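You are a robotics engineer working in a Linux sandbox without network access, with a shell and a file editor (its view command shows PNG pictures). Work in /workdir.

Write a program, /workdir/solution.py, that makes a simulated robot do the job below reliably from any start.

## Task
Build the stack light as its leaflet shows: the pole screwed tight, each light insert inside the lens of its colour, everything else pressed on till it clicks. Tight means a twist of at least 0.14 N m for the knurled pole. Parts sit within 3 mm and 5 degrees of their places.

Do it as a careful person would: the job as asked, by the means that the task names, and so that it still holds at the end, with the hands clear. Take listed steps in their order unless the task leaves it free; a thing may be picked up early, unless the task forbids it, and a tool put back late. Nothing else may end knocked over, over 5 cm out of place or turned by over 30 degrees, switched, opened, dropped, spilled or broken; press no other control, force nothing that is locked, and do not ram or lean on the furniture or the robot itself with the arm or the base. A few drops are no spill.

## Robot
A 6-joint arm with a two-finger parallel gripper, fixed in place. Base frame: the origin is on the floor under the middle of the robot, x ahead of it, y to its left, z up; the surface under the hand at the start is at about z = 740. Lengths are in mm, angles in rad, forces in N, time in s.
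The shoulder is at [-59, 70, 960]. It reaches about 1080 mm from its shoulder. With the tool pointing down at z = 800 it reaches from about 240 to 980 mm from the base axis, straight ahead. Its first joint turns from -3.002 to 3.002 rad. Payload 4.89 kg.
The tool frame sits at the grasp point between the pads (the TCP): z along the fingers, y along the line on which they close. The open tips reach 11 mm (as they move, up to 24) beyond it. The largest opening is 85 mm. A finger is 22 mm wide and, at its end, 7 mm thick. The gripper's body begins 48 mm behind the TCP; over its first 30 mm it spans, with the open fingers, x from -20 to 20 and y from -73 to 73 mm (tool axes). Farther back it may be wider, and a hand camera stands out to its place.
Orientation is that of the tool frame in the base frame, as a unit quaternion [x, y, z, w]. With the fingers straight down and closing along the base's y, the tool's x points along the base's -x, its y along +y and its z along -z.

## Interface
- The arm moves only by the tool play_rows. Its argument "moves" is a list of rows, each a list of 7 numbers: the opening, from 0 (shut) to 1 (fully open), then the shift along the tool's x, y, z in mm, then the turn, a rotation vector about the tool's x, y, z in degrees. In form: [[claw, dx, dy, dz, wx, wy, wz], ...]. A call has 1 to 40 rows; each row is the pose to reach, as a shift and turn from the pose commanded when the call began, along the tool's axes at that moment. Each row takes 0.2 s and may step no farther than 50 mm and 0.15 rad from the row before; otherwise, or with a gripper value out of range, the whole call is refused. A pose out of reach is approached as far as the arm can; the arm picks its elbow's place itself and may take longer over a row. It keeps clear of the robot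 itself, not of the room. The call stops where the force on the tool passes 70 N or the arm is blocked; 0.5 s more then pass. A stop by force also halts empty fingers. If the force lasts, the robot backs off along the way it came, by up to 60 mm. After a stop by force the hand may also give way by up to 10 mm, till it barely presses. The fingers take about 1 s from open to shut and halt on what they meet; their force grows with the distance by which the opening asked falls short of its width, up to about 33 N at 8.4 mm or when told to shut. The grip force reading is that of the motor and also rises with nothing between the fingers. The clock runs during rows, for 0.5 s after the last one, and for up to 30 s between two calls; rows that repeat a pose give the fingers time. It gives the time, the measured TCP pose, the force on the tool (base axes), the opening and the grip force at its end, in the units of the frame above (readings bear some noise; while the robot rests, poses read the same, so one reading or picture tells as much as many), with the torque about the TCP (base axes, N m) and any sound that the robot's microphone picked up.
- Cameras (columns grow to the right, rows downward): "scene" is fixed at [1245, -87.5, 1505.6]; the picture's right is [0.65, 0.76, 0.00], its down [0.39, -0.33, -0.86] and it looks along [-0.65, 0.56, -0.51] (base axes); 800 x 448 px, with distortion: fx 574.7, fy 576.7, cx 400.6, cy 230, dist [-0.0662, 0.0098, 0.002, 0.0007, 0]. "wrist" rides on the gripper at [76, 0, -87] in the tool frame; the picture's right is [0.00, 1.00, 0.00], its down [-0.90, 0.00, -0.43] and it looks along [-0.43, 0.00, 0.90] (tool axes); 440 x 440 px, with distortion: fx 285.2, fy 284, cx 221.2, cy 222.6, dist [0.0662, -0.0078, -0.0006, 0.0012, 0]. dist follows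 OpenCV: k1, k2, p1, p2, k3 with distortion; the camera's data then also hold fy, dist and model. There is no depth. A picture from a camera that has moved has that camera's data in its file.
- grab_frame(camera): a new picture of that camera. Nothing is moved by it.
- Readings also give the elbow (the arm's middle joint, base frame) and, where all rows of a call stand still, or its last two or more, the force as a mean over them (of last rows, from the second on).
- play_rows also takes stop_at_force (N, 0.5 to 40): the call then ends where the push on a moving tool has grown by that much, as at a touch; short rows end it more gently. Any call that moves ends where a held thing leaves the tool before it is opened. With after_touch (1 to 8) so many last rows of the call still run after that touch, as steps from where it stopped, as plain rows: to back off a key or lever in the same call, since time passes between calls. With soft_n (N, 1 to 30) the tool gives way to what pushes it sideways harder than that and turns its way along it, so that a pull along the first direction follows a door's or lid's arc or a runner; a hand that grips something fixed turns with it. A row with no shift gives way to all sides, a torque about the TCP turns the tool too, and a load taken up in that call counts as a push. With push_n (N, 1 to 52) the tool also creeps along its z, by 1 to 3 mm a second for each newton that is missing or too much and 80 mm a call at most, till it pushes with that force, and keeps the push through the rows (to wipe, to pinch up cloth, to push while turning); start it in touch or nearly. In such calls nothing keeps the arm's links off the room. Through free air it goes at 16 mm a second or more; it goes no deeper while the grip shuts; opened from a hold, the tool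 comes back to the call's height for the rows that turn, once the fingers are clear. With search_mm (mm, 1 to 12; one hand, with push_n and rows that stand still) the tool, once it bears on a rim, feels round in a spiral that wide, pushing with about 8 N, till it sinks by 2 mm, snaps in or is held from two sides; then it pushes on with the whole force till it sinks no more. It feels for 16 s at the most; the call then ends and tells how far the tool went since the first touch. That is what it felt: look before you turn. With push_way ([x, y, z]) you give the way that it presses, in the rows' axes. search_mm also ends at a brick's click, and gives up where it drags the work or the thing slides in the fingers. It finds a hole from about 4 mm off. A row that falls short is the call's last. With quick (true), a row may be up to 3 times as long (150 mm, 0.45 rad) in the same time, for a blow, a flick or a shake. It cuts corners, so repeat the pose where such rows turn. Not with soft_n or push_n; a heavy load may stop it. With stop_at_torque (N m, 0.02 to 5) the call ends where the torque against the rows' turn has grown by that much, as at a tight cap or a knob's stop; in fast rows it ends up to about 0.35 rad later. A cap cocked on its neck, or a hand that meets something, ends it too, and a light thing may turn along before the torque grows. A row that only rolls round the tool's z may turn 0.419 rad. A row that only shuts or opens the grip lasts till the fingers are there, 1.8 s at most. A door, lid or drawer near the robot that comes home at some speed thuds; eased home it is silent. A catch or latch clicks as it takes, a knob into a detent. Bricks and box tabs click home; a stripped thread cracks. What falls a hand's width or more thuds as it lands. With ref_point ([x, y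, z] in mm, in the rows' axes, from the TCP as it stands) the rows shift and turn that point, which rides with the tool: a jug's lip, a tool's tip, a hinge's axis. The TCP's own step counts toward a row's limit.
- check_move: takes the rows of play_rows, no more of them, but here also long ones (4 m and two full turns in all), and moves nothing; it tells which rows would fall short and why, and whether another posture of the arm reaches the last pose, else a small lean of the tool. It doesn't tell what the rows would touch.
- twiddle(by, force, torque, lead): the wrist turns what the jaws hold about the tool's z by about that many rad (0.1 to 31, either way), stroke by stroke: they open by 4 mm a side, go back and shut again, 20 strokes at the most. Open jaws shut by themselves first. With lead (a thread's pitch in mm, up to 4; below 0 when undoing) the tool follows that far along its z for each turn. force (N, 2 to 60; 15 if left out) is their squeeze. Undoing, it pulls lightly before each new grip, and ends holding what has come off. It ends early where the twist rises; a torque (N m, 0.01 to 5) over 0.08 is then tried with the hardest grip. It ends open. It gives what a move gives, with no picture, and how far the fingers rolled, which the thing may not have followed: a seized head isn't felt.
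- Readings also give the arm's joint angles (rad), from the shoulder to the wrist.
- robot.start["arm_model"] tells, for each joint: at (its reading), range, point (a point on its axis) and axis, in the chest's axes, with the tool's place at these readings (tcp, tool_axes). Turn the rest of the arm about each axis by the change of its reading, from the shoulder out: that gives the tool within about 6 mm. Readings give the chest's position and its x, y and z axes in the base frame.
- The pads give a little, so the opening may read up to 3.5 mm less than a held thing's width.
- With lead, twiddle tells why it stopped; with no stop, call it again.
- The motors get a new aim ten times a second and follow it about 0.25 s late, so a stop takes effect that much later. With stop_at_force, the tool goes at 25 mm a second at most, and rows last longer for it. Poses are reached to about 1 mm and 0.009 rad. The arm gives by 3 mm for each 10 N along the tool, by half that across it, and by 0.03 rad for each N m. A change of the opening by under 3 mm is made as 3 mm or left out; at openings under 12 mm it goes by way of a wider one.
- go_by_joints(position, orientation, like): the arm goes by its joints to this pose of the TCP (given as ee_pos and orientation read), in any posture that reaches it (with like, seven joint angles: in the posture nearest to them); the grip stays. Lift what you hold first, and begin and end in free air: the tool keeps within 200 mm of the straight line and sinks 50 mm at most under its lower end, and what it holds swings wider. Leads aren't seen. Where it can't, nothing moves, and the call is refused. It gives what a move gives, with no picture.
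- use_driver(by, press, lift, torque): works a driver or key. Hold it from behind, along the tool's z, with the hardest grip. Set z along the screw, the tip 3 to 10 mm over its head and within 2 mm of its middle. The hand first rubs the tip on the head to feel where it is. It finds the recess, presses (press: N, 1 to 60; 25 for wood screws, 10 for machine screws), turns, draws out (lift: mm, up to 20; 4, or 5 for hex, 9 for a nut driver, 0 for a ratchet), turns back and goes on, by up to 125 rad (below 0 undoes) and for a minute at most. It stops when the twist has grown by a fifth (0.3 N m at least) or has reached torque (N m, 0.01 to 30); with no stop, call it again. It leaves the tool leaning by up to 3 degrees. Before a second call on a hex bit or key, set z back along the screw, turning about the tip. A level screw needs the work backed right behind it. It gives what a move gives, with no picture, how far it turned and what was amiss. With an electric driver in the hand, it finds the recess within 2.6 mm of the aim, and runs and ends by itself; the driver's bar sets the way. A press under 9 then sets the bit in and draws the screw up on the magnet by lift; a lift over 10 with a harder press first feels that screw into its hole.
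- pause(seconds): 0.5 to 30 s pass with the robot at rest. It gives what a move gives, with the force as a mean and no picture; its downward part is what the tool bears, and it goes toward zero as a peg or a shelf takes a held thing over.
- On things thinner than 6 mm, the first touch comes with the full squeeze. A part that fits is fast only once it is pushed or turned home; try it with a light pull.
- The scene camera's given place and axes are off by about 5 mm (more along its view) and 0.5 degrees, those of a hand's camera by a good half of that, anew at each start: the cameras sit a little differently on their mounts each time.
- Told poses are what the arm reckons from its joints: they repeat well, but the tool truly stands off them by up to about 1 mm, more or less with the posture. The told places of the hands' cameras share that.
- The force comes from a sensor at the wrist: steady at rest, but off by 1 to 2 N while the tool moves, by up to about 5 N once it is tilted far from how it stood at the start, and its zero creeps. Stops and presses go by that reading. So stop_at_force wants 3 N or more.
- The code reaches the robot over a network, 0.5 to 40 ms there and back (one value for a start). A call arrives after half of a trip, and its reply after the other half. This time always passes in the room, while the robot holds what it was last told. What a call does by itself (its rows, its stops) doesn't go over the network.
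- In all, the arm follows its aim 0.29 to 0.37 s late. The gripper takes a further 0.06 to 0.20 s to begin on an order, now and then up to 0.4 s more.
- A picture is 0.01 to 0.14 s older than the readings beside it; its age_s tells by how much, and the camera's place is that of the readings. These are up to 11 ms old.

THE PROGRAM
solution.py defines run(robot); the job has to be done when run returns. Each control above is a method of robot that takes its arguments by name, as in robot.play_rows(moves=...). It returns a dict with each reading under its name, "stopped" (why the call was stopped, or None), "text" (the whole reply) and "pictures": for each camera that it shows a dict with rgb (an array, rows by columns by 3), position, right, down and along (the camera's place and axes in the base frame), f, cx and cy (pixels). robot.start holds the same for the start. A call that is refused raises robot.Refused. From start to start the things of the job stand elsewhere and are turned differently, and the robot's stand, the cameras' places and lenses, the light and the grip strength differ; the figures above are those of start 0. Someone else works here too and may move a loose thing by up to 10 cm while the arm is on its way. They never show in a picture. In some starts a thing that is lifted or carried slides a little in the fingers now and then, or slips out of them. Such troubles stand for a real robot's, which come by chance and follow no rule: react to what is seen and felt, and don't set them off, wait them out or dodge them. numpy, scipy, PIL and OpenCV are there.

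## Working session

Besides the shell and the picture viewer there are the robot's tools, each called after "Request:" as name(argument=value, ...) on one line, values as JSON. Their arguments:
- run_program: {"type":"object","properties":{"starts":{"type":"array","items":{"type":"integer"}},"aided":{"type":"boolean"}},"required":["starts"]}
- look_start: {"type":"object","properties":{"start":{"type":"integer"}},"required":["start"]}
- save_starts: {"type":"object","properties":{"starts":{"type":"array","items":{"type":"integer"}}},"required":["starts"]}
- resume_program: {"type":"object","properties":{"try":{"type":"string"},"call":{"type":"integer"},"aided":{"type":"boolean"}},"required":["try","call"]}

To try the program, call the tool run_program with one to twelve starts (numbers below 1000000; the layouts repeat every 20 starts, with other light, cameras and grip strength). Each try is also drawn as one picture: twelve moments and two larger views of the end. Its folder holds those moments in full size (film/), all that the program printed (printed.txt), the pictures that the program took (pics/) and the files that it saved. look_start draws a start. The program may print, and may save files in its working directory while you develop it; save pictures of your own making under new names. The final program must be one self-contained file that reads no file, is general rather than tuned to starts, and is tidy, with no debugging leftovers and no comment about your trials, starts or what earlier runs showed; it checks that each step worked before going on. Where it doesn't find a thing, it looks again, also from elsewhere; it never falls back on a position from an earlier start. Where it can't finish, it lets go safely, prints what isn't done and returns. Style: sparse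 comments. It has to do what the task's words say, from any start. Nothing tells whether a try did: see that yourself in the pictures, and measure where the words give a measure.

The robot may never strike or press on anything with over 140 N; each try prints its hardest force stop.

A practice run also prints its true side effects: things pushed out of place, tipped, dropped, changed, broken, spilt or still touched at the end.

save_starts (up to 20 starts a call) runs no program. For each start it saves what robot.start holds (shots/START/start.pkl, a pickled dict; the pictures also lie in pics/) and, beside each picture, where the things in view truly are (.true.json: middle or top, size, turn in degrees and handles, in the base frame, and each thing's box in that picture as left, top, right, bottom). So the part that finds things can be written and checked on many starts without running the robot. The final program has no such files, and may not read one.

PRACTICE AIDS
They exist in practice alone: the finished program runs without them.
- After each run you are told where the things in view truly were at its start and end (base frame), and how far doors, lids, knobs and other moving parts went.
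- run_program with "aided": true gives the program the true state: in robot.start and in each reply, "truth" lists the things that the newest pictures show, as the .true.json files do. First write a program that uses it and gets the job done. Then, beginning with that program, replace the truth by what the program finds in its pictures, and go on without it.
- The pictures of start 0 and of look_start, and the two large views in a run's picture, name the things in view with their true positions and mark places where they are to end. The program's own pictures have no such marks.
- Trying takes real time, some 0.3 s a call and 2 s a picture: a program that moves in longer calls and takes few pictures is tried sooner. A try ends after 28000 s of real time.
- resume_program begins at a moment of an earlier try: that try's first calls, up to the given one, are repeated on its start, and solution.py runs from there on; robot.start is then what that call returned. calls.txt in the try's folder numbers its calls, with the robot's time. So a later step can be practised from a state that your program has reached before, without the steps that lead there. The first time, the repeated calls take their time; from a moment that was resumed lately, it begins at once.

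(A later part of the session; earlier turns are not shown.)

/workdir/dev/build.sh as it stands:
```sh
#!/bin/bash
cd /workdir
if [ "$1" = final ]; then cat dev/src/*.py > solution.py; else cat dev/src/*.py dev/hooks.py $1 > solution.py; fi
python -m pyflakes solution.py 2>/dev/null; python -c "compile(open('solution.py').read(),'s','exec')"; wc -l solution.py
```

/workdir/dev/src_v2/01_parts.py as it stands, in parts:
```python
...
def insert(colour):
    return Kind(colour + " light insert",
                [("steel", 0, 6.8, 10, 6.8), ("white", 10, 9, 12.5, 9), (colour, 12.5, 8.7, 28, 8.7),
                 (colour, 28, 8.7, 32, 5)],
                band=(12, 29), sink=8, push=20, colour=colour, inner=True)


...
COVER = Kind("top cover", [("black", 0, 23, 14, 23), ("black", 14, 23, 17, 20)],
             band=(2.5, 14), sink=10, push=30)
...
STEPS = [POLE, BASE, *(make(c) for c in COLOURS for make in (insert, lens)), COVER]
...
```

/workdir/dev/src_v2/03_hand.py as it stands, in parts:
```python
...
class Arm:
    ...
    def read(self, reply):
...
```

```bash
cd /workdir; cat dev/src/04_bench.py
```

```text
# ------------------------------------------------------------------ the bench

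CELL = 4.0
MAP_CORNER = np.array([-720.0, -520.0])
CLUTTER = 56.0              # the height allowed for whatever stands where no bare bench was seen
DEPTH = 350.0               # the arm stays within this distance behind the foot


class Bench:
    """What stands where. Bench coordinates start at the foot, with y toward the leaflet."""

    def __init__(self, foot, leaflet):
        self.foot, self.leaflet = foot, leaflet
        self.floor = foot.centre[2] - FOOT.length / 2
        self.origin = np.r_[foot.centre[:2], self.floor]
        self.axes = foot.axes
        self.loose, self.stack = {}, []
        xs, ys = np.meshgrid(*(np.arange(c, -c, CELL) for c in MAP_CORNER), indexing="ij")
        self.cells = self.point(xs, ys)
        self.bare, self.covered, self.strange = (np.zeros(xs.shape, bool) for _ in range(3))
        self.room = np.zeros(xs.shape)
        self.lane = np.zeros(len(xs))

    def point(self, x, y, z=0.0):
        return self.origin + np.stack(np.broadcast_arrays(x, y, z), -1) @ self.axes.T

    def fixed_solids(self):
        return [solid for part in (self.foot, *self.stack) for solid in part.solids()]

    def seat(self, kind):
        """The part as it sits when it is home on the stack."""
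        carrier = [part for part in (self.foot, *self.stack) if not part.kind.inner][-1]
        return resting(kind, self.origin, carrier.centre[2] + carrier.kind.length / 2 - kind.sink)

    def top(self):
        return max(part.centre[2] + part.kind.length / 2 for part in (self.foot, *self.stack))

    def within(self, point):
        """Whether a loose part could be at this place."""
        x, y, _ = (point - self.origin) @ self.axes
        across, back = self.from_leaflet(point)
        return abs(x) < 520 and -420 < y < 400 and (back < 0 or abs(across) > LEAFLET[0]) and np.hypot(x, y) > 30

    def from_foot(self, point):
        return np.linalg.norm((point - self.origin)[:2])

    def props(self, part):
        """By how much the foot's plate holds the part's two ends off the bench."""
        ends = part.centre + np.outer([-1, 1], part.axis) * (part.kind.length / 2 - 4)
        return (PLATE[2] + 1) * (np.abs((ends - self.origin) @ self.axes)[:, :2] < PLATE[:2]).all(1)

    def propped(self, part, view):
        """The part that this view shows, raised and tipped as far as it rests on the foot's plate."""
        flat = resting(part.kind, part.centre, self.floor, part.rest, heading_of(part.axis))

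        def raised(lift):
            return replace(flat, centre=view.on_level(view.project(part.centre), flat.centre[2] + lift))

        lower, upper = self.props(raised(PLATE[2] / 2))
        tip = np.cross(flat.axis, UP) * (upper - lower) / part.kind.length
        return raised((lower + upper) / 2).moved(spin=tip)

    def cell(self, points):
        at = np.round((((points - self.origin) @ self.axes)[..., :2] - MAP_CORNER) / CELL).astype(int)
        return tuple(np.moveaxis(at.clip(0, np.array(self.room.shape) - 1), -1, 0))

    def vacant(self, point):
        """Whether a part could have come to this place since the bench was mapped."""
        return self.within(point) and self.room[self.cell(point)] > 6

    def from_leaflet(self, points):
        offset = points[..., :2] - self.leaflet[:2]
        return [offset @ level(self.leaflet[2] + a)[:2] for a in (0, np.pi / 2)]

    def unhidden(self, view, part):
        """The view without the things that stand between the camera and this part."""
        def away(thing):
            return np.linalg.norm((thing.centre - view.position)[:2])

        nearer = [p for p in (self.foot, *self.stack, *self.loose.values()) if p.kind is not part.kind
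                  and (away(p) < away(part) - 5 or part.kind.inner and p.distance(part.centre) < 0)]
        return view.without([solid for p in nearer for solid in p.solids()[p.kind is FOOT:]])

    def free_spots(self, ignore):
        """Places on the bare bench, and how much room each has."""
        spots = self.cells[::5, ::5].reshape(-1, 3)
        x, y, _ = ((spots - self.origin) @ self.axes).T
        spots = spots[(np.abs(x) < 330) & (y > -290) & (np.hypot(x, y) > 125)]
        return spots, self.distance(spots + 4 * UP, ignore)

    def note(self, view):
        """Adds what this view shows of the bench top to the map."""
        uv = view.project(self.cells)
        known = view.cover(self.fixed_solids() + [s for part in self.loose.values() for s in part.solids()],
                           int(2 + 5 * view.scale(view.on_level(view.middle, self.floor))))
        ray = self.cells - view.position
        seen = (sample(view.open, uv) > 0.9) & (ray @ view.axes[:, 2] > 30) & (np.linalg.norm(ray, axis=-1) < 800)
        bare = sample(view.shows["bare"], uv) > 0.5
        known = sample(known.astype(np.float32), uv) > 0.5
        self.bare |= seen & bare & ~known
        self.covered |= seen & known
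        self.strange |= seen & ~bare & ~known
        for part in self.loose.values():
            self.strange &= part.distance(self.cells + UP * (part.centre[2] - self.floor)) > 8
        blocked = ndimage.binary_opening(~self.bare & (self.strange | ~self.covered), np.ones((2, 2)))
        across, back = self.from_leaflet(self.cells)
        blocked &= (back < -8) | (np.abs(across) > LEAFLET[0])
        blocked[[0, -1]] = blocked[:, [0, -1]] = True
        self.room = CELL * np.maximum(ndimage.distance_transform_edt(~blocked) - 0.5, 0)
        x, y = np.meshgrid(*(np.arange(c, -c, CELL) for c in MAP_CORNER), indexing="ij", sparse=True)
        walled = (blocked[:, (y[0] > 240) & (y[0] < 300)].mean(1) > 0.5) & (np.abs(x[:, 0]) > 380)
        self.lane = CELL * ndimage.distance_transform_edt(~walled) - 30

    def distance(self, points, ignore=None):
        """From these points to the nearest thing that stands on the bench."""
        x, y, z = np.moveaxis((points - self.origin) @ self.axes, -1, 0)
        i, j = self.cell(points)
        run, rise = unit(LEAFLET[1:])
        across, back = self.from_leaflet(points)
        gaps = [outside(self.room[i, j], z - CLUTTER), DEPTH - y,
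                np.max([np.abs(across) - LEAFLET[0], z * run - back * rise, z - LEAFLET[2]], 0) - 4,
                np.max([self.lane[i], z * run - (y - 185) * rise, z - LEAFLET[2]], 0),
                outside(np.abs(x) - PLATE[0], np.abs(y) - PLATE[1], z - PLATE[2]) - 1]
        parts = [self.foot, *self.stack, *self.loose.values()]
        return np.min(gaps + [part.distance(points) for part in parts if part.kind is not ignore], 0)


class Planner:
    """Poses and ways that keep the hand, its load and the links clear of things."""

    def __init__(self, linkage, bench):
        self.linkage, self.bench = linkage, bench
        self.barred = []        # postures that the arm failed to get to

    def clearance(self, joints, balls, ignore=None):
        """The least gap at each of these postures; below zero where there is no such posture."""
        fine = ~np.isnan(joints).any(-1)
        for posture in self.barred:
            fine &= np.abs(joints - posture).max(-1) > 0.06
        gap = np.full(fine.shape, -99.0)
        if fine.any():
            pose, links = self.linkage.place(joints[fine])
            centres = np.concatenate([pose.world(balls[:, :3]), links], -2)
            radii = np.r_[balls[:, 3], Linkage.LINK_RADII + 5]
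            floor = centres[..., 2] - self.bench.floor + np.where(radii < 9, 15, 0)
            things = (np.minimum(self.bench.distance(centres, ignore), floor) - radii).min(-1)
            own = np.linalg.norm(centres[:, :2, None] - links[:, None, :9], axis=-1).min((1, 2)) - 22 - 50
            gap[fine] = np.minimum(things, own)
        return gap

    def sweep(self, poses, shift, balls, ignore=None):
        """The least gap on the straight way from each pose by this shift, and the joints at its end."""
        joints = np.array([self.linkage.solve(poses.shifted(share * shift)) for share in (0, 0.3, 0.65, 1)])
        gap = self.clearance(joints[0], balls, ignore)
        fine = gap > 0
        gap[fine] = np.minimum(gap[fine], self.clearance(joints[1:, fine], balls, ignore).min(0))
        return np.where(np.ptp(joints[..., 5], axis=0) < 1, gap, -99), joints[-1]

    def raised(self, joints, height, inward=0.0):
        """The posture that has the tool at least this high, drawn in as far as the reach demands."""
        pose = self.linkage.place(joints)[0]
        out = unit((pose.position - self.linkage.root) * [1, 1, 0])
        for back in np.arange(inward, inward + 300, 25):
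            found = self.linkage.solve(pose.shifted(UP * max(height - pose.position[2], 0) - back * out))
            if abs(found[5] - joints[5]) < 1:
                return found
        return joints

    @staticmethod
    def hanging(joints):
        """The posture with the wrist turned so that the fingers point down."""
        return np.r_[joints[:3], joints[1] + joints[2], np.pi / 2, joints[5]]

    def trace(self, start, end, step=8.0):
        """Postures on the way between two others, close enough together to check."""
        travel = np.abs(end - start) @ [900, 900, 600, 300, 270, 100]
        return np.linspace(start, end, int(travel / step / 2) + 2)

    def way(self, start, goal, balls):
        """Postures to go through, from start to goal, by the lowest way that is clear."""
        ends = self.clearance(np.array([start, goal]), balls)
        options = [[start, goal]]
        for inward in (None, 0, 120, 250):
            for height in self.bench.floor + np.array([110, 160, 220, 290, 360, 430]):
                over = [self.raised(joints, height) for joints in (start, goal)]
                middle = [] if inward is None else [self.raised(self.hanging(np.mean(over, 0)), height, inward)]
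                options += [[start, over[0], *middle, goal], [start, *middle, over[1], goal],
                            [start, over[0], *middle, over[1], goal]]
                if inward == 0:
                    straight = [self.raised(self.hanging(joints), height) for joints in over]
                    options.append([start, over[0], *straight, over[1], goal])
        for margin in (25, 14, 7):
            for corners in options:
                joints = np.vstack([self.trace(a, b) for a, b in zip(corners, corners[1:])])
                spot = self.linkage.place(joints)[0].world(np.array([[0, 0, 0], [0, 90, -100], [90, 0, -100]]))
                need = [gap - 1 + 0.2 * np.linalg.norm(spot - spot[k], axis=-1).max(1) for gap, k in zip(ends, (0, -1))]
                if (self.clearance(joints, balls) >= np.minimum(np.min(need, 0), margin)).all():
                    return corners
        return None

    def rows(self, start, end):
        """Postures, one a row, that ease from one to another."""
        joints = self.trace(start, end, 1.0)
        poses = self.linkage.place(joints)[0]
        turns = Rotation.from_matrix(poses.axes[1:] @ np.swapaxes(poses.axes[:-1], 1, 2)).magnitude()
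        steps = np.max([np.linalg.norm(np.diff(poses.position, axis=0), axis=1) / 42, turns / 0.125,
                        np.abs(np.diff(joints, axis=0)).max(1) / 0.16], 0)
        along = np.r_[0, np.cumsum(steps)]
        count = int(along[-1]) + 3
        speed = np.minimum(np.minimum(np.arange(count), np.arange(count)[::-1]) * 0.4 + 0.3, 1)
        return joints[np.searchsorted(along, np.cumsum(speed) / speed.sum() * along[-1]).clip(0, len(along) - 1)]


# ------------------------------------------------------------------ taking and putting down

TILTS = (0.0, 0.3, -0.3, 0.57, -0.57, -0.68, 0.85, 1.0)
LIFT = 75.0
TRAVEL = np.array([2, 1.5, 1, 0.7, 0.7, 0.5])      # what each joint's turn counts


@dataclass
class Way:
    """How the hand comes at a part."""
    swing: float            # its heading, against the part's if that lies
    tilt: float
    play: float = 14.0      # by so much the open fingers are wider than the part
    margin: float = 3.0     # the least gap to other things
    aside: float = 0.0      # by so much the pads stand off the part's middle


def ways_to(part, tight):
    lying = part.rest == "side"
    ways = [Way(swing, tilt) for swing in HEADINGS[::6 if lying else 1] for tilt in TILTS]
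    if not tight:
        return ways
    changes = ((0, 0), (0.26, 0), (-0.26, 0), (0, 5), (0, -5), (0, 8), (0, -8)) if lying else ((0, 0),)
    return [Way(way.swing + skew, way.tilt, 8.0, 0.5, aside) for way in ways for skew, aside in changes
            if not aside or abs(np.sin(way.swing)) > 0.5]


@dataclass
class Grasp:
    pose: Pose
    held: Part              # in the tool's frame
    way: Way
    endwise: bool
    width: float
    opening: float
    cost: float

    @property
    def upright(self):
        """The tilt of the tool at which the part stands up."""
        return np.arctan2(self.held.axis[0], -self.held.axis[2])

    def tilts_for(self, rest):
        """The tilts of the tool at which the part can be put down standing ("up") or lying ("side")."""
        lying = np.pi / 2 - self.held.kind.slope
        if self.endwise:
            return [0.0] if rest == "side" else []
        tilts = self.upright + np.array([0] if rest == "up" else [lying, -lying])
        return [tilt for tilt in np.angle(np.exp(1j * tilts)) if -0.8 < tilt < 1.1]


def backed_off(axes):
    return LIFT * unit(UP - axes[..., 2])


def pinch(part, axes, endwise, floor):
    """Where the fingertips go to have most of the part's grip band well on the pads, and how well."""
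    kind = part.kind
    band = np.zeros(1) if endwise else np.linspace(*kind.band, 12) - kind.length / 2
    line = part.centre + np.outer(band, part.axis)
    offsets = box(np.arange(-14, 14.1), [0], np.arange(-10, 30, 0.5))
    tips = line.mean(0) + offsets @ axes.T
    x, _, z = np.moveaxis((line - tips[:, None]) @ axes, -1, 0)
    score = np.min([PAD[0] - np.abs(x), -z, PAD[1] + z], 0).clip(0, 7).mean(1) - 0.002 * np.abs(offsets).sum(1)
    corners = tips[:, None] + box([-PAD[0], PAD[0]], [0], [0, -PAD[1]]) @ axes.T
    lowest = part.centre[2] - kind.length / 2 + kind.band[0] if part.rest == "up" else floor + 2
    allowed = corners[..., 2].min(1) > lowest - 0.01
    if part.rest == "side" and not endwise:
        along = (corners - part.centre) @ part.axis + kind.length / 2
        allowed &= along.min(1) > 19 if kind is POLE else along[:, ::2].min(1) > 4
    best = np.where(allowed, score, -1).argmax()
    return tips[best], score[best] * allowed[best]


class Handler(Planner):
    """Chooses grasps, and places to put a part down so that it can be taken from above."""

    def grasps(self, part, ways, near):
        """The clear grasps among these, best first."""
        found, lying, floor = [], part.rest == "side", self.bench.floor + self.bench.props(part).max()
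        for way in ways:
            axes = tool_axes(way.swing + lying * heading_of(part.axis), way.tilt)
            skew = lying * np.angle(np.exp(4j * way.swing)) / 4
            endwise = lying and abs(np.sin(way.swing)) > 0.5
            width = part.kind.length if endwise else part.kind.width
            opening = width + way.play + 2 * PAD[0] * abs(skew)
            squared = part.moved(spin=skew * UP)
            tips, hold = pinch(squared, axes, endwise, floor)
            pose = Pose(tips - tip_reach(width) * axes[:, 2] + way.aside * np.cross(axes[:, 1], UP), axes)
            gaps, joints = self.sweep(stacked([pose, pose]), np.array([backed_off(axes), LIFT * UP]),
                                      hand_balls(opening), part.kind)
            if hold > 1 and gaps.min() > way.margin:
                cost = (12 / max(gaps.min(), 1) - 0.2 * hold + 2 * endwise + 8 * abs(skew) + abs(way.tilt)
                        + 0.8 * (way.tilt < 0) + 0.3 * abs(way.aside) + 0.3 * np.abs(joints[0] - near) @ TRAVEL)
                found.append(Grasp(pose, pose.hold(squared), way, endwise, width, opening, cost))
        return sorted(found, key=lambda grasp: grasp.cost)

    def placings(self, grasp, rest):
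        """Clear poses of the tool that put the held part down in this way, best first."""
        kind = grasp.held.kind
        spots, room = self.bench.free_spots(kind)
        reach = np.linalg.norm((spots - self.linkage.root)[:, :2], axis=1)
        cost = (np.linalg.norm(spots - grasp.pose.position, axis=1) + np.linalg.norm(spots - self.bench.origin, axis=1)
                + 2 * np.maximum(np.abs(reach - 600) - 130, 0)) / 200 + 250 / np.clip(room, 1, 100)
        chosen = []
        for k in np.argsort(cost):
            if room[k] > kind.radius + 22 and all(np.linalg.norm(spots[k] - spots[c]) > 55 for c in chosen):
                chosen.append(k)
            if len(chosen) == 12:
                break
        centres = spots[chosen] + resting(kind, (0, 0), 0, rest).centre
        near, balls, found = self.linkage.solve(grasp.pose), hand_balls(grasp.opening), []
        for tilt in grasp.tilts_for(rest) if chosen else ():
            axes = np.broadcast_to(tool_axes(HEADINGS, tilt), (len(chosen), len(HEADINGS), 3, 3))
            poses = Pose(centres[:, None] - axes @ grasp.held.centre, axes)
            gaps, joints = self.sweep(poses, LIFT * UP, balls, kind)
            gaps = np.minimum(gaps, self.sweep(poses, backed_off(axes), balls, kind)[0])
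            total = cost[chosen, None] + 20 / np.maximum(gaps, 1) + 0.3 * np.abs(joints - near) @ TRAVEL
            found += [(total[at], poses[at]) for at in zip(*np.nonzero(gaps > 5))]
        return [pose for _, pose in sorted(found, key=lambda f: f[0])]

    def laid(self, grasp, place, rest):
        """The held part as it rests once it is let go at this place."""
        part = place.carry(grasp.held)
        return resting(part.kind, part.centre, self.bench.floor, rest, heading_of(part.axis))

    def plan(self, part, near, ways=None, depth=2, aside=False):
        """A grasp, and the place and rest to put the part down in; these are None if it can go on the stack."""
        ways = ways or ways_to(part, tight=False)
        if part.rest == "up" and not aside:
            for grasp in self.grasps(part, [way for way in ways if way.tilt == 0], near):
                return grasp, None, None
        grasps = self.grasps(part, ways, near) if depth else []
        for rest in ("up", "side")[:depth]:
            for grasp in [grasp for grasp in grasps if grasp.tilts_for(rest)][:12]:
                places = self.placings(grasp, rest)
                for place in places[:1] + places[2:60:6]:
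                    if self.plan(self.laid(grasp, place, rest), self.linkage.solve(place), depth=int(rest == "side")):
                        return grasp, place, rest
        return None

    def supposing(self, without, stack):
        """A planner for the bench without some loose parts and with more kinds on the stack."""
        bench = copy.copy(self.bench)
        bench.loose = {kind: part for kind, part in bench.loose.items() if kind not in without}
        bench.stack = list(bench.stack)
        for kind in stack:
            bench.stack.append(bench.seat(kind))
        return Handler(self.linkage, bench)

    def soon_blocked(self, near):
        """The later parts that could not be taken from beside the stack as it will be by then."""
        to_do = STEPS[len(self.bench.stack):]
        for k, kind in enumerate(to_do):
            part = self.bench.loose.get(kind)
            if k and part and self.bench.from_foot(part.centre) < 150:
                if not self.supposing(to_do[:k], to_do[:k]).plan(part, near):
                    yield kind

    def in_the_way(self, part, near):
        """The neighbours without which this part could be taken."""
        for other in self.bench.loose.values():
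            if other is not part and np.linalg.norm(other.centre - part.centre) < 150:
                if self.supposing([other.kind], []).plan(part, near):
                    yield other.kind
```

```bash
cd /workdir; cat dev/src/05_job.py; cat dev/t_ident.py
```

```text
# ------------------------------------------------------------------ the job

BENCH_HEIGHT = 740.0
STEEP, SLANTING = (0.0, 0.25, -0.25, -0.5), (-0.4, -0.2, 0.0, 0.25)     # tilts of the tool for looking, best first
LEAD = 1.5
THREAD = 6 * np.pi          # the pole is home after about this turn
TIGHT = 0.22
SAG = 20.0                  # room that is left under a carried part, in case it slides


class Worker:
    """Moves about the bench, looks at it and keeps track of the parts."""

    def __init__(self, robot):
        self.arm = Arm(robot, self.feel_load)
        self.eye = Eye(self.arm)
        self.linkage = Linkage(robot.start)
        self.bench = self.planner = None
        self.grasp = None
        self.setbacks = collections.Counter()
        self.lost = {}          # where each part that has gone from its place was last

    def balls(self):
        if not self.grasp:
            return hand_balls(self.arm.opening)
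        held = self.grasp.held
        return hand_balls(self.grasp.width, held, held.moved(-SAG * UP @ self.arm.pose.axes))

    def glide(self, end):
        arm = self.arm
        rows = Planner(self.linkage, None).rows(arm.joints, end)
        while len(rows):
            poses = self.linkage.place(rows[:38])[0]
            count = np.argmax(np.r_[Rotation.from_matrix(arm.aim.axes.T @ poses.axes).magnitude(), 9] > 2.4)
            if not arm.follow(poses[:count]):
                if self.planner:
                    self.planner.barred.append(end)
                raise Setback(f"the arm stopped on its way ({arm.stopped})")
            rows = rows[count:]

    def go(self, goal):
        corners = self.planner.way(self.arm.joints, goal, self.balls())
        if corners is None:
            self.planner.barred.append(goal)
            raise Setback("there is no clear way")
        for end in corners[1:]:
            if np.abs(end - self.arm.joints).max() > 0.003:
                self.glide(end)

    def feel_load(self):
        arm = self.arm
        if self.grasp and ("left the tool" in str(arm.stopped) or arm.opening < self.grasp.width - 12):
            kind, self.grasp, arm.aim = self.grasp.held.kind, None, arm.pose
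            self.lost[kind] = np.r_[arm.pose.position[:2], self.bench.floor]
            arm.straight(arm.pose.shifted(40 * UP))
            raise Setback(f"the {kind.name} slipped out of the fingers")

    def go_to_see(self, target, distance, heading=None, tilts=STEEP):
        """Goes to where the camera has the target in the middle of its free field."""
        headings, tilt = np.tile(HEADINGS, len(tilts)), np.repeat(tilts, len(HEADINGS))
        axes = np.concatenate([tool_axes(HEADINGS, t) for t in tilts])
        ray = axes @ CAMERA_AXES @ unit(np.array([0, -0.12, 1]))
        joints = self.linkage.solve(Pose(target - distance * ray - axes @ CAMERA, axes))
        sight = self.bench.distance(target - np.linspace(90, distance, 8)[:, None, None] * ray).min(0)
        cost = 0.3 * np.abs(joints - self.arm.joints) @ TRAVEL + 2 * np.abs(tilt - tilts[0]) + 2 * (sight < 15)
        if heading is not None:
            cost += 3 * np.abs(np.angle(np.exp(1j * (headings - heading))))
        cost = np.where(self.planner.clearance(joints, self.balls()) > 14, cost, np.inf)
        for k in np.argsort(cost)[:4]:
            if np.isfinite(cost[k]):
                with contextlib.suppress(Setback):
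                    self.go(joints[k])
                    return True
        return False

    def view_from(self, target, distance, **wishes):
        return [self.eye.shot()] if self.go_to_see(target, distance, **wishes) else []

    def set_bench(self, foot, views, leaflet=None):
        if foot.axes[:, 1] @ (foot.centre - self.linkage.root) < 0:
            foot = foot.moved(spin=np.pi * UP)
        spans = [(25, 15, 0.08)]
        if leaflet is None:
            floor = foot.centre[2] - FOOT.length / 2
            leaflet = [*(foot.centre + 200 * foot.axes[:, 1])[:2], heading_of(foot.axes[:, 0]), floor]
            spans.insert(0, (200, 150, 0.4))
        self.bench = Bench(foot, fit_leaflet(views, leaflet, spans)[0])
        self.planner = Handler(self.linkage, self.bench)

    def spot_foot(self):
        """Finds the foot and the leaflet roughly; the arm swings aside if neither camera shows the foot."""
        def within(point):
            return 300 < np.linalg.norm((point - self.linkage.root)[:2]) < 1000

        high = Planner(self.linkage, None).raised(self.arm.joints, BENCH_HEIGHT + 340)
        for swing in (None, 0.0, -0.4, 0.4, -0.8, 0.8):
            if swing is not None:
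                self.glide(high + swing * np.eye(6)[0])
            scene = View(self.arm.robot.grab_frame(camera="scene")["pictures"]["scene"])
            views = [scene] if swing is None else [scene, self.eye.shot()]
            for view in views:
                foot = detect([view], [FOOT], BENCH_HEIGHT, within).get(FOOT)
                if foot:
                    return self.set_bench(foot, views)
        raise GiveUp("the foot was not found")

    def measure_foot(self):
        """Measures the foot and the camera's mount together; gives the views that it took."""
        rough, ahead = self.bench.foot, heading_of(self.bench.axes[:, 1])
        for side in (0, 0.9, -0.9):
            views = self.view_from(rough.centre, 340, heading=ahead + side)
            foot = detect(views, [FOOT], BENCH_HEIGHT, lambda p: np.linalg.norm(p - rough.centre) < 120).get(FOOT)
            if foot:
                break
        else:
            raise GiveUp("the wrist camera does not show the foot")
        self.set_bench(foot, views, self.bench.leaflet + np.r_[(foot.centre - rough.centre)[:2], 0, 0])
        for side, tilt, distance in ((0, 0.45, 240), (1.7, 0, 210), (0.8, -0.4, 220), (-0.6, 0, 210), (-1.9, 0, 210)):
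            views += self.view_from(foot.centre, distance, heading=ahead + side, tilts=(tilt, tilt / 2, 0.2))
        foot = self.eye.calibrate(views, foot)
        views = [self.eye.placed(view, self.eye.mount) for view in views]
        if len(views) < 4 or np.median([edge_support(view, foot)[0] for view in views]) < 0.45:
            raise GiveUp("the foot could not be measured")
        self.set_bench(foot, views, self.bench.leaflet)
        return views

    def survey(self, earlier=(), side=0.0, tilts=(0.1, 0.3, -0.15, -0.4, -0.6)):
        """Looks over the whole bench for the parts that are not yet on the stack."""
        bench, views = self.bench, []
        for x, y in ((0, -170), (-250, -130), (-250, 100), (0, 110), (250, 100), (250, -130)):
            views += self.view_from(bench.point(x, y), 380, heading=heading_of(bench.axes[:, 1]) + side, tilts=tilts)
        clear = [view.without(bench.fixed_solids()) for view in views]
        found = detect(clear, STEPS[len(bench.stack):], bench.floor, bench.within)
        others = [part for kind, part in bench.loose.items() if kind not in found]
        bench.loose.update({kind: part for kind, part in found.items() if not any(overlap(part, p) for p in others)})
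        for view in (*earlier, *views):
            bench.note(view)
        bench.leaflet = fit_leaflet(views, bench.leaflet, [(25, 15, 0.08), (8, 6, 0.03)])[0]

    def identify(self, part, view):
        """What the view shows best at the part's place, with its score; from above, lenses and base look alike."""
        alike = [kind for kind in STEPS[len(self.bench.stack):] if kind.radius == part.kind.radius]
        found = detect([view], alike, self.bench.floor, lambda p: np.linalg.norm(p - part.centre) < 40).values()
        scored = [(other, merit(other, [view])) for other in found if other.kind is part.kind or overlap(other, part)]
        return max(scored, key=lambda pair: pair[1], default=(part, 0))

    def look(self, wanted=None, view=None):
        """Follows the parts that have moved; gives the kinds that the picture shows for sure."""
        bench, taken = self.bench, view or self.eye.shot()
        view = taken.with_bare(bench.foot.solids()[0])
        sure, staying, gone = {}, {}, []
        for kind, part in bench.loose.items():
            own = bench.unhidden(view, part)
            if own.shows_part(part) > 0.6 and view.overlooks(part.centre):
                fitted = settle(part, [own])
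                score = merit(fitted, [own], expected=True)
                if kind is wanted:
                    other, other_score = self.identify(part, own)
                    if other_score > 1.25 * score:
                        fitted, score = other, other_score
                if score:
                    sure[fitted.kind] = staying[fitted.kind] = bench.propped(fitted, own)
                vanished = not score and own.bare_share(part) > 0.7 and edge_support(own, part)[0] < 0.3
                if vanished or fitted.kind is not kind:
                    gone.append(kind)
                    continue
            if kind not in sure and judge(part, [own])[1] > 0.75:
                staying[kind] = part
        for kind in gone:
            self.lost[kind] = bench.loose.pop(kind).centre
        held = self.grasp and self.grasp.held.kind
        for kinds in (STEPS[len(bench.stack):], [wanted] if wanted and wanted not in bench.loose else []):
            rest = view.without(bench.fixed_solids()[1:] + [s for part in staying.values() for s in part.solids()])
            unseen = [kind for kind in kinds if kind not in staying and kind is not held]
            found = detect([rest], unseen, bench.floor, lambda p: bench.vacant(p) and view.overlooks(p))
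            for kind, part in found.items():
                if kind not in bench.loose or np.linalg.norm(part.centre - bench.loose[kind].centre) < 150:
                    sure[kind] = staying[kind] = bench.propped(part, rest)
        bench.loose.update(sure)
        self.lost = {kind: place for kind, place in self.lost.items() if kind not in sure}
        bench.note(taken)
        return sure

    def look_round(self, kind, place):
        """Looks at a place from up to three sides, until the part shows."""
        ahead = heading_of(self.bench.axes[:, 1])
        return any(self.go_to_see(place, distance, heading, tilts) and kind in self.look(kind)
                   for distance, heading, tilts in ((340, None, STEEP), (360, ahead + 1.3, SLANTING),
                                                    (360, ahead - 1.3, SLANTING)))

    def find(self, kind):
        """Looks for a part where it was last, round the foot, then all over the bench."""
        last = self.bench.loose[kind].centre if kind in self.bench.loose else self.lost.get(kind)
        if last is not None and self.look_round(kind, last):
            return
        self.bench.loose.pop(kind, None)
        self.lost.pop(kind, None)
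        if last is not None and 40 < self.bench.from_foot(last) < 200 and self.look_round(kind, self.bench.origin):
            return
        for side, tilts in ((1.2, STEEP), (-1.2, SLANTING), (0.0, SLANTING)):
            self.survey(side=side, tilts=tilts)
            if kind in self.bench.loose:
                return
        raise GiveUp(f"the {kind.name} was not found")

    def find_lost(self, wanted):
        """Finds the wanted part and any other that has gone from its place, as that may now be in the way."""
        while self.lost or wanted not in self.bench.loose:
            if wanted not in self.bench.loose:
                self.find(wanted)
            else:
                self.look_round(*self.lost.popitem())


class Builder(Worker):
    """Takes the parts, stands them up where needed and fits them."""

    def choose(self, kind, aside):
        part = self.bench.loose[kind]
        return (self.planner.plan(part, self.arm.joints, aside=aside)
                or self.planner.plan(part, self.arm.joints, ways_to(part, tight=True), aside=aside))

    def approach(self, kind, aside):
        """Goes to hover before the part, until a look from there shows it where the plan has it."""
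        for tries in range(6):
            self.find_lost(kind)
            plan = self.choose(kind, aside)
            if plan is None:
                self.find(kind)
                plan = self.choose(kind, aside)
            if plan is None:
                return None
            grasp, expected = plan[0], self.bench.loose[kind]
            self.arm.set_claw(grasp.opening)
            hover = self.linkage.solve(grasp.pose.shifted(backed_off(grasp.pose.axes)))
            self.go(hover)
            if kind not in self.look(kind):
                self.find(kind)
                if tries < 2:
                    continue
                self.go(hover)
            part = self.bench.loose[kind]
            moved = part.axis @ expected.axis < 0.97 or np.linalg.norm(part.centre - expected.centre) > 10
            if not moved and (tries > 1 or not self.lost):
                way = replace(grasp.way, margin=grasp.way.margin - 1.5)
                plan = self.planner.plan(part, self.arm.joints, [way], aside=aside)
                if plan:
                    return plan
        raise Setback(f"the {kind.name} could not be approached")

    def pick(self, grasp):
        arm, kind, back = self.arm, grasp.held.kind, backed_off(grasp.pose.axes)
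        missed = f"the fingers did not get the {kind.name}"
        arm.straight(grasp.pose.shifted(0.75 * back))
        reached = arm.straight(grasp.pose, step=4.5, stop_at_force=5)
        if reached or np.linalg.norm(arm.pose.position - grasp.pose.position) < 2.5:
            if not reached:
                arm.straight(arm.pose.shifted(1.5 * UP))
            arm.set_claw(0)
            if -4.5 < arm.opening - grasp.width < 2.5:
                self.grasp = replace(grasp, held=arm.pose.hold(grasp.pose.carry(grasp.held)))
                self.grasp.held.centre[1] = 0
                del self.bench.loose[kind]
                arm.straight(grasp.pose.shifted(LIFT * UP), step=14)
                return
            arm.set_claw(grasp.opening)
        elif self.setbacks[missed]:
            self.planner.barred.append(self.linkage.solve(grasp.pose))
        arm.straight(grasp.pose.shifted(back), step=12)
        self.find(kind)
        raise Setback(missed)

    def check_hold(self):
        """Measures how far the part has slid down between the pads; gives the view and whether it shows the part."""
        view, held = self.eye.shot(), self.grasp.held
        slides = np.arange(-4.2, 42, 0.7)
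        poses = [held.moved(-slide * UP @ self.arm.pose.axes) for slide in slides]
        support = np.array([edge_support(view, view.tool.carry(pose))[0] for pose in poses])
        unmoved = support[np.abs(slides) < 1.5].max()
        slid = support.max() > max(0.36, 1.3 * unmoved)
        if slid:
            self.grasp.held = poses[support.argmax()]
        return view.without(view.tool.carry(self.grasp.held).solids(), 8), slid or unmoved > 0.17

    def put(self, place, rest):
        arm, kind = self.arm, self.grasp.held.kind
        self.go(self.linkage.solve(place.shifted(LIFT * UP)))
        self.look(view=self.check_hold()[0])
        if self.planner.sweep(stacked([place]), LIFT * UP, hand_balls(self.grasp.opening))[0] < 1 \
                or self.bench.distance(place.carry(self.grasp.held).centre) < kind.radius + 4:
            raise Setback(f"the place for the {kind.name} is no longer free")
        sunk = resting(kind, (0, 0), self.bench.floor, rest).centre[2] - place.carry(self.grasp.held).centre[2]
        arm.touch_down(place.shifted(sunk * UP), 10, past=35)
        self.bench.loose[kind] = self.planner.laid(self.grasp, arm.pose, rest)
        self.release(backed_off(place.axes))

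    def put_back(self):
        """Puts the held part down on any free place."""
        for rest in ("up", "side"):
            for place in self.planner.placings(self.grasp, rest)[:40:8]:
                with contextlib.suppress(Setback):
                    self.put(place, rest)
                if not self.grasp:
                    return
        raise GiveUp(f"there is no place to put the {self.grasp.held.kind.name} down")

    def take_off(self, kind):
        """Feels for a part that has stayed loose on top of the stack, and puts it down on the bench."""
        arm = self.arm
        part = self.bench.seat(kind).moved(max(kind.sink - kind.band[0] - 1, 0) * UP)
        for grasp in self.planner.grasps(part, [Way(swing, 0, 80 - kind.width) for swing in HEADINGS], arm.joints)[:1]:
            arm.set_claw(grasp.opening)
            self.go(self.linkage.solve(grasp.pose.shifted(LIFT * UP)))
            arm.straight(grasp.pose, step=4.5, stop_at_force=4)
            arm.set_claw(kind.width - 7.5)      # too wide to catch the part below
            if arm.opening > arm.claw + 2.5:
                arm.set_claw(0)
                self.grasp = replace(grasp, width=min(arm.opening, kind.width))
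                del self.lost[kind]
            arm.straight(grasp.pose.shifted(LIFT * UP), step=6)
        if self.grasp:
            self.put_back()

    def release(self, away):
        self.arm.set_claw(self.grasp.opening)
        self.grasp = None
        self.arm.straight(self.arm.aim.shifted(away), step=12)

    def above_stack(self, kind):
        """Carries the held part over the stack; gives the tool's pose with the part at home, and the way down."""
        bench, held = self.bench, self.grasp.held
        seat = bench.seat(kind)
        rise = (bench.top() - seat.centre[2] + kind.length / 2 + SAG + 14) * UP
        axes = tool_axes(HEADINGS)
        gaps, joints = self.planner.sweep(Pose(seat.centre - axes @ held.centre, axes), rise,
                                          hand_balls(self.grasp.opening), bench.stack[-1].kind if bench.stack else None)
        cost = 0.3 * np.abs(joints - self.arm.joints) @ TRAVEL - 0.1 * np.minimum(gaps, 25)
        if gaps.max() < -50:
            raise GiveUp("the stack is out of reach")
        best = np.where(gaps > -50, cost, np.inf).argmin()
        self.go(joints[best])
        askew = f"the {kind.name} has shifted in the fingers"
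        if not self.check_hold()[1] and self.setbacks[askew] < 2:
            raise Setback(askew)
        axes = tool_axes(HEADINGS[best], self.grasp.upright)
        home = Pose(seat.centre - axes @ self.grasp.held.centre, axes)
        self.arm.straight(home.shifted(rise))
        return home, rise

    def enter(self, kind, home):
        """Lowers the part onto the stack and feels for the way in; tells whether it found it."""
        arm = self.arm
        arm.touch_down(home, kind.sink + 3)
        if not arm.stopped:
            return False
        if arm.pose.position[2] - home.position[2] < kind.sink - 3:
            return True
        for search in (4, 8):
            outcome = arm.push(8, search_mm=search)
            if arm.pose.position[2] - home.position[2] < kind.sink - (1.5 if "sank" in outcome else 3):
                return True
        return False

    def screw(self):
        """Screws the pole down and tightens it; tells whether it went all the way and took the twist."""
        arm, rolled = self.arm, 0.0
        arm.push(6)
        for _ in range(3):
            rolled += arm.call(arm.robot.twiddle, by=22, force=20, torque=TIGHT, lead=LEAD).get("fingers rolled", 0)
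            if arm.stopped:
                break
        cocked = rolled < 0.6 * THREAD
        if cocked:
            arm.call(arm.robot.twiddle, by=-rolled - np.pi, force=20, lead=-LEAD)
        free = arm.twist
        arm.set_claw(0)
        for _ in range(12):
            if not cocked and arm.twist - free < TIGHT:
                arm.rows([[0, 0, 0, 0, 0, 2]] * 3)
        arm.aim = arm.pose
        return not cocked and arm.twist - free > 0.8 * TIGHT

    def press(self):
        """Presses on the top of the stack with the shut fingertips until all of it is home; tells whether it is."""
        arm, top = self.arm, self.bench.stack[-1]
        touch = Pose(top.centre + (top.kind.length / 2 + tip_reach(0)) * UP, arm.aim.axes)
        arm.straight(touch.shifted(25 * UP), stop_at_force=5)
        arm.set_claw(0)
        for force, hardest in ((top.kind.push, False), (top.kind.push + 14, True)):
            arm.touch_down(touch, 8, past=6)
            seated = arm.stopped and -2.5 < arm.pose.position[2] - touch.position[2] < top.kind.sink - 3
            if seated:
                arm.push(force)
            proud = arm.pose.position[2] - touch.position[2]
            arm.straight(touch.shifted(30 * UP), step=10)
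            if not seated or proud < -2.5:
                return False
            if (hardest or "pop" not in arm.heard) and proud < 1.5 and arm.clicked() or hardest and proud < 0.5:
                return True
        return False

    def mount(self, kind):
        arm, bench = self.arm, self.bench
        home, rise = self.above_stack(kind)
        arm.heard = ""
        if not self.enter(kind, home):
            arm.straight(arm.pose.shifted(rise), step=8)
            self.check_hold()
            raise Setback(f"the {kind.name} did not go in")
        if kind is POLE and not self.screw():
            arm.straight(arm.pose.shifted(rise), step=4, stop_at_force=5)
            if not arm.stopped:
                raise Setback("the pole did not take the thread")
            self.release(rise)
            raise GiveUp("the pole does not come tight")
        self.release((bench.seat(kind).centre[2] + kind.length / 2 + tip_reach(0) + 25 - arm.pose.position[2]) * UP)
        bench.stack.append(bench.seat(kind))
        if kind is not POLE and not self.press():
            bench.stack.pop()
            self.lost[kind] = bench.origin
            raise Setback(f"the {kind.name} did not click home")

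    def handle(self, kind, aside=False):
        """Takes the part and puts it on the stack or, as a step toward that, on the bench."""
        if not aside and kind in self.lost and self.bench.from_foot(self.lost[kind]) < 55:
            self.take_off(kind)
        plan = self.approach(kind, aside)
        if plan is None:
            other = None if aside else next(self.planner.in_the_way(self.bench.loose[kind], self.arm.joints), None)
            if other is None:
                raise Setback(f"there is no way to take the {kind.name}")
            return self.handle(other, aside=True)
        grasp, place, rest = plan
        self.pick(grasp)
        if place:
            self.put(place, rest)
        else:
            self.mount(kind)

    def attempt(self, kind, aside=False):
        try:
            self.handle(kind, aside)
        except Setback as trouble:
            print(f"Trying again: {trouble}.")
            self.setbacks[str(trouble)] += 1
            if self.grasp:
                self.put_back()

    def fit(self, kind):
        for _ in range(4):
            early = next(self.planner.soon_blocked(self.arm.joints), None)
            if early is None:
                break
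            self.attempt(early, aside=True)
        for _ in range(25):
            self.attempt(kind)
            if self.bench.stack and self.bench.stack[-1].kind is kind:
                return
        raise GiveUp(f"the {kind.name} could not be fitted")

    def withdraw(self):
        """Sets down whatever is still held and takes the hand away."""
        arm = self.arm
        if self.grasp:
            arm.straight(arm.aim.shifted((self.bench.floor - arm.aim.position[2]) * UP), step=6, stop_at_force=4)
            self.release(LIFT * UP)
        if self.bench:
            self.go_to_see(np.r_[self.bench.origin[:2], self.bench.top()], 330)


def run(robot):
    builder = Builder(robot)
    try:
        builder.spot_foot()
        builder.survey(builder.measure_foot())
        for kind in STEPS:
            builder.fit(kind)
    except Exception as trouble:        # whatever went wrong, the hand still has to let go and get clear
        done = len(builder.bench.stack) if builder.bench else 0
        print(f"Stopped: {trouble}. Not fitted: {', '.join(kind.name for kind in STEPS[done:])}.")
    with contextlib.suppress(Setback):
        builder.withdraw()
import sys; sys.path.insert(0,'/workdir/dev')
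from t_look import *
import re
from multiprocessing import Pool
def one(d):
    L=open(d+'/log.txt').read().split('\n'); out=[]; cnt=0; B,H,_=world(d,15)
    for i,l in enumerate(L):
        m=re.match(r'look (\w.*)',l)
        if not m: continue
        k=int(re.search(r'shot (\d+)',L[i+1]+L[i+2])[1]); v=load(d,k); kind=K[m[1]]
        if kind not in v.loose: continue
        B.stack=[]
        for q in STEPS[:v.s['stack']]: B.stack.append(B.seat(q))
        B.loose=dict(v.loose); w=Builder.__new__(Builder); w.bench=B; part=v.loose[kind]
        own=B.unhidden(v.with_bare(B.foot.solids()[0]),part)
        if own.shows_part(part)<=0.6: continue
        cnt+=1; score=merit(settle(part,[own]),[own],expected=True); o,s=w.identify(part,own)
        if o.kind is not kind and s>0.9*score:
            T={x['name']:np.array(x['centre']) for x in v.s['truth'] or []}
            out.append(f'  {k} {kind.name} {score:.0f} -> {o.kind.name} {o.rest} {s:.0f} {"RELABEL" if s>1.25*score else ""} '+str([n for n,c in T.items() if np.linalg.norm(c-o.centre)<25]))
    return f'{d[5:]} {cnt}\n'+'\n'.join(out)
with Pool(2) as P:
    for o in P.imap(one,sorted(sum((glob.glob(a) for a in sys.argv[1:]),[]))): print(o.strip(),flush=True)
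```

```bash
cd /workdir; python - <<'E'
import sys; sys.path.insert(0,'dev')
p='dev/src/05_job.py'
s=open(p).read()
old="""        alike = [kind for kind in STEPS[len(self.bench.stack):] if kind.radius == part.kind.radius]
"""
new="""        alike = [kind for kind in STEPS[len(self.bench.stack):]
                 if kind is part.kind or kind.radius == part.kind.radius and kind is not COVER]
"""
assert old in s
open(p,'w').write(s.replace(old,new))
E
dev/build.sh; time python dev/t_ident.py 'runs/028_*' 'runs/024_*' 'runs/022_*'
```

```text
1777 solution.py
022_start50 16
022_start51 16
022_start52 15
022_start53 19
022_start54 18
022_start55 15
022_start56 20
022_start57 17
022_start58 17
022_start59 16
022_start60 17
022_start61 16
024_start63 28
024_start64 27
024_start65 32
024_start66 41
024_start68 40
024_start70 37
024_start71 79
024_start72 44
028_start73 29
028_start74 28
028_start75 18
028_start76 41
028_start77 28
028_start78 28
028_start79 50
  47 terminal base 887 -> orange lens up 1730 RELABEL ['orange lens']
  49 terminal base 0 -> orange lens up 2381 RELABEL ['orange lens']
  50 terminal base 778 -> orange lens up 1620 RELABEL ['orange lens']
028_start80 27
real	1m37.840s
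user	3m9.985s
sys	0m1.727s
```

```bash
cd /workdir; cat dev/x_drop2.py; dev/build.sh dev/x_drop2.py; awk 'length>120' solution.py | head
```

```text
import random
_R=random.Random(); _D={'done':set()}
_follow2=Arm.follow
def _f2(s,poses,**k):
    b=_S['b']
    if b.grasp and not k and not _D.get('busy') and b.grasp.held.kind not in _D['done']:
        if not _D.get('seeded'): _D['seeded']=1; _R.seed(int(abs(s.pose.position[0]*1000))+_SEED)
        r=np.linalg.norm((poses.position-b.bench.origin)[:,:2],axis=1); near=np.nonzero(r<_RAD)[0]
        if len(near) and r[-1]<10:
            g=b.grasp; _D['done'].add(g.held.kind)
            if _R.random()<_P:
                i=int(_R.choice(near)); at=poses.position[i]; _D['busy']=1
                try:
                    b.grasp=None
                    _follow2(s,poses[:i+1])
                    off=np.array([_R.gauss(0,_SIG),_R.gauss(0,_SIG),0]); s.straight(s.aim.shifted(off)); at=at+off
                    _log('DROP',g.held.kind.name,((at-b.bench.origin)@b.bench.axes).round(),'stack',len(b.bench.stack)); print('DROP',g.held.kind.name,((at-b.bench.origin)@b.bench.axes).round())
                    s.set_claw(g.width+8); b.grasp=g; s.set_claw(0)
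                finally: _D['busy']=0
                return _follow2(s,poses[i:],**k)
    return _follow2(s,poses,**k)
Arm.follow=_f2
_P,_RAD,_SIG,_SEED=0.6,45,4,0
1801 solution.py
_KNOWN={'stopped','text','time','ee_pos','orientation','ft_force','wrist_torque','opening','grasp_force','joint angles','elbow',"joints allow a turn about the tool's z of",'chest position','chest axes','truth','pictures','mean force'}
    def __init__(s,r): s.r=r; s.Refused=r.Refused; s.start=r.start; s.n=0; s.last=r.start; pickle.dump({k:v for k,v in r.start.items() if k!='pictures'},open('start.pkl','wb'))
                pickle.dump(dict(pic=o['pictures'][kw['camera']],cam=kw['camera'],p=np.array(s.last['ee_pos']),opening=s.last['opening'],truth=o.get('truth'),mount=b.eye.mount,
                    foot=(b.bench.foot.centre,b.bench.foot.axes) if b.bench else None,leaflet=b.bench.leaflet if b.bench else None,stack=len(b.bench.stack) if b.bench else 0),open(f'shot{_N[0]:03d}.pkl','wb'))
                    _log(f'   #{s.n}',name if name!='play_rows' else f"rows{len(kw['moves'])}",opts or '','t',o['time'],'p',np.array(o['ee_pos']),'F',np.array(o.get('mean force',o['ft_force'])),'M',o['wrist_torque'],'w',o['opening'],o['grasp_force'],(o['stopped'] or '')[:70],extra or '')
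                if any('leant' in k or 'pop' in str(v) or 'crack' in str(v) for k,v in extra.items()): print('!!',s.n,str(extra)[:90])
    if isinstance(x,Part): return f"<{x.kind.name} {x.rest} {x.centre} h{np.degrees(heading_of(x.axis)) if x.rest=='side' else 0:.0f} {_err(x)}>"
    if isinstance(x,Pose): return f"P{x.position} h{np.degrees(heading_of(x.axes[:,1])-np.pi/2):.0f} t{np.arctan2(x.axes[2,0],-x.axes[2,2]):.2f}"
        _log('  =',name,_d(r) if r is not None else '',after(s) if after else '',f'[{time.process_time()-t:.1f}s]'); return r
_wrap(Builder,'measure_foot',lambda s:f'{s.bench.foot.centre.round(2).tolist()} {s.eye.mount[:3]} {np.degrees(s.eye.mount[3:]).round(2).tolist()}')
```

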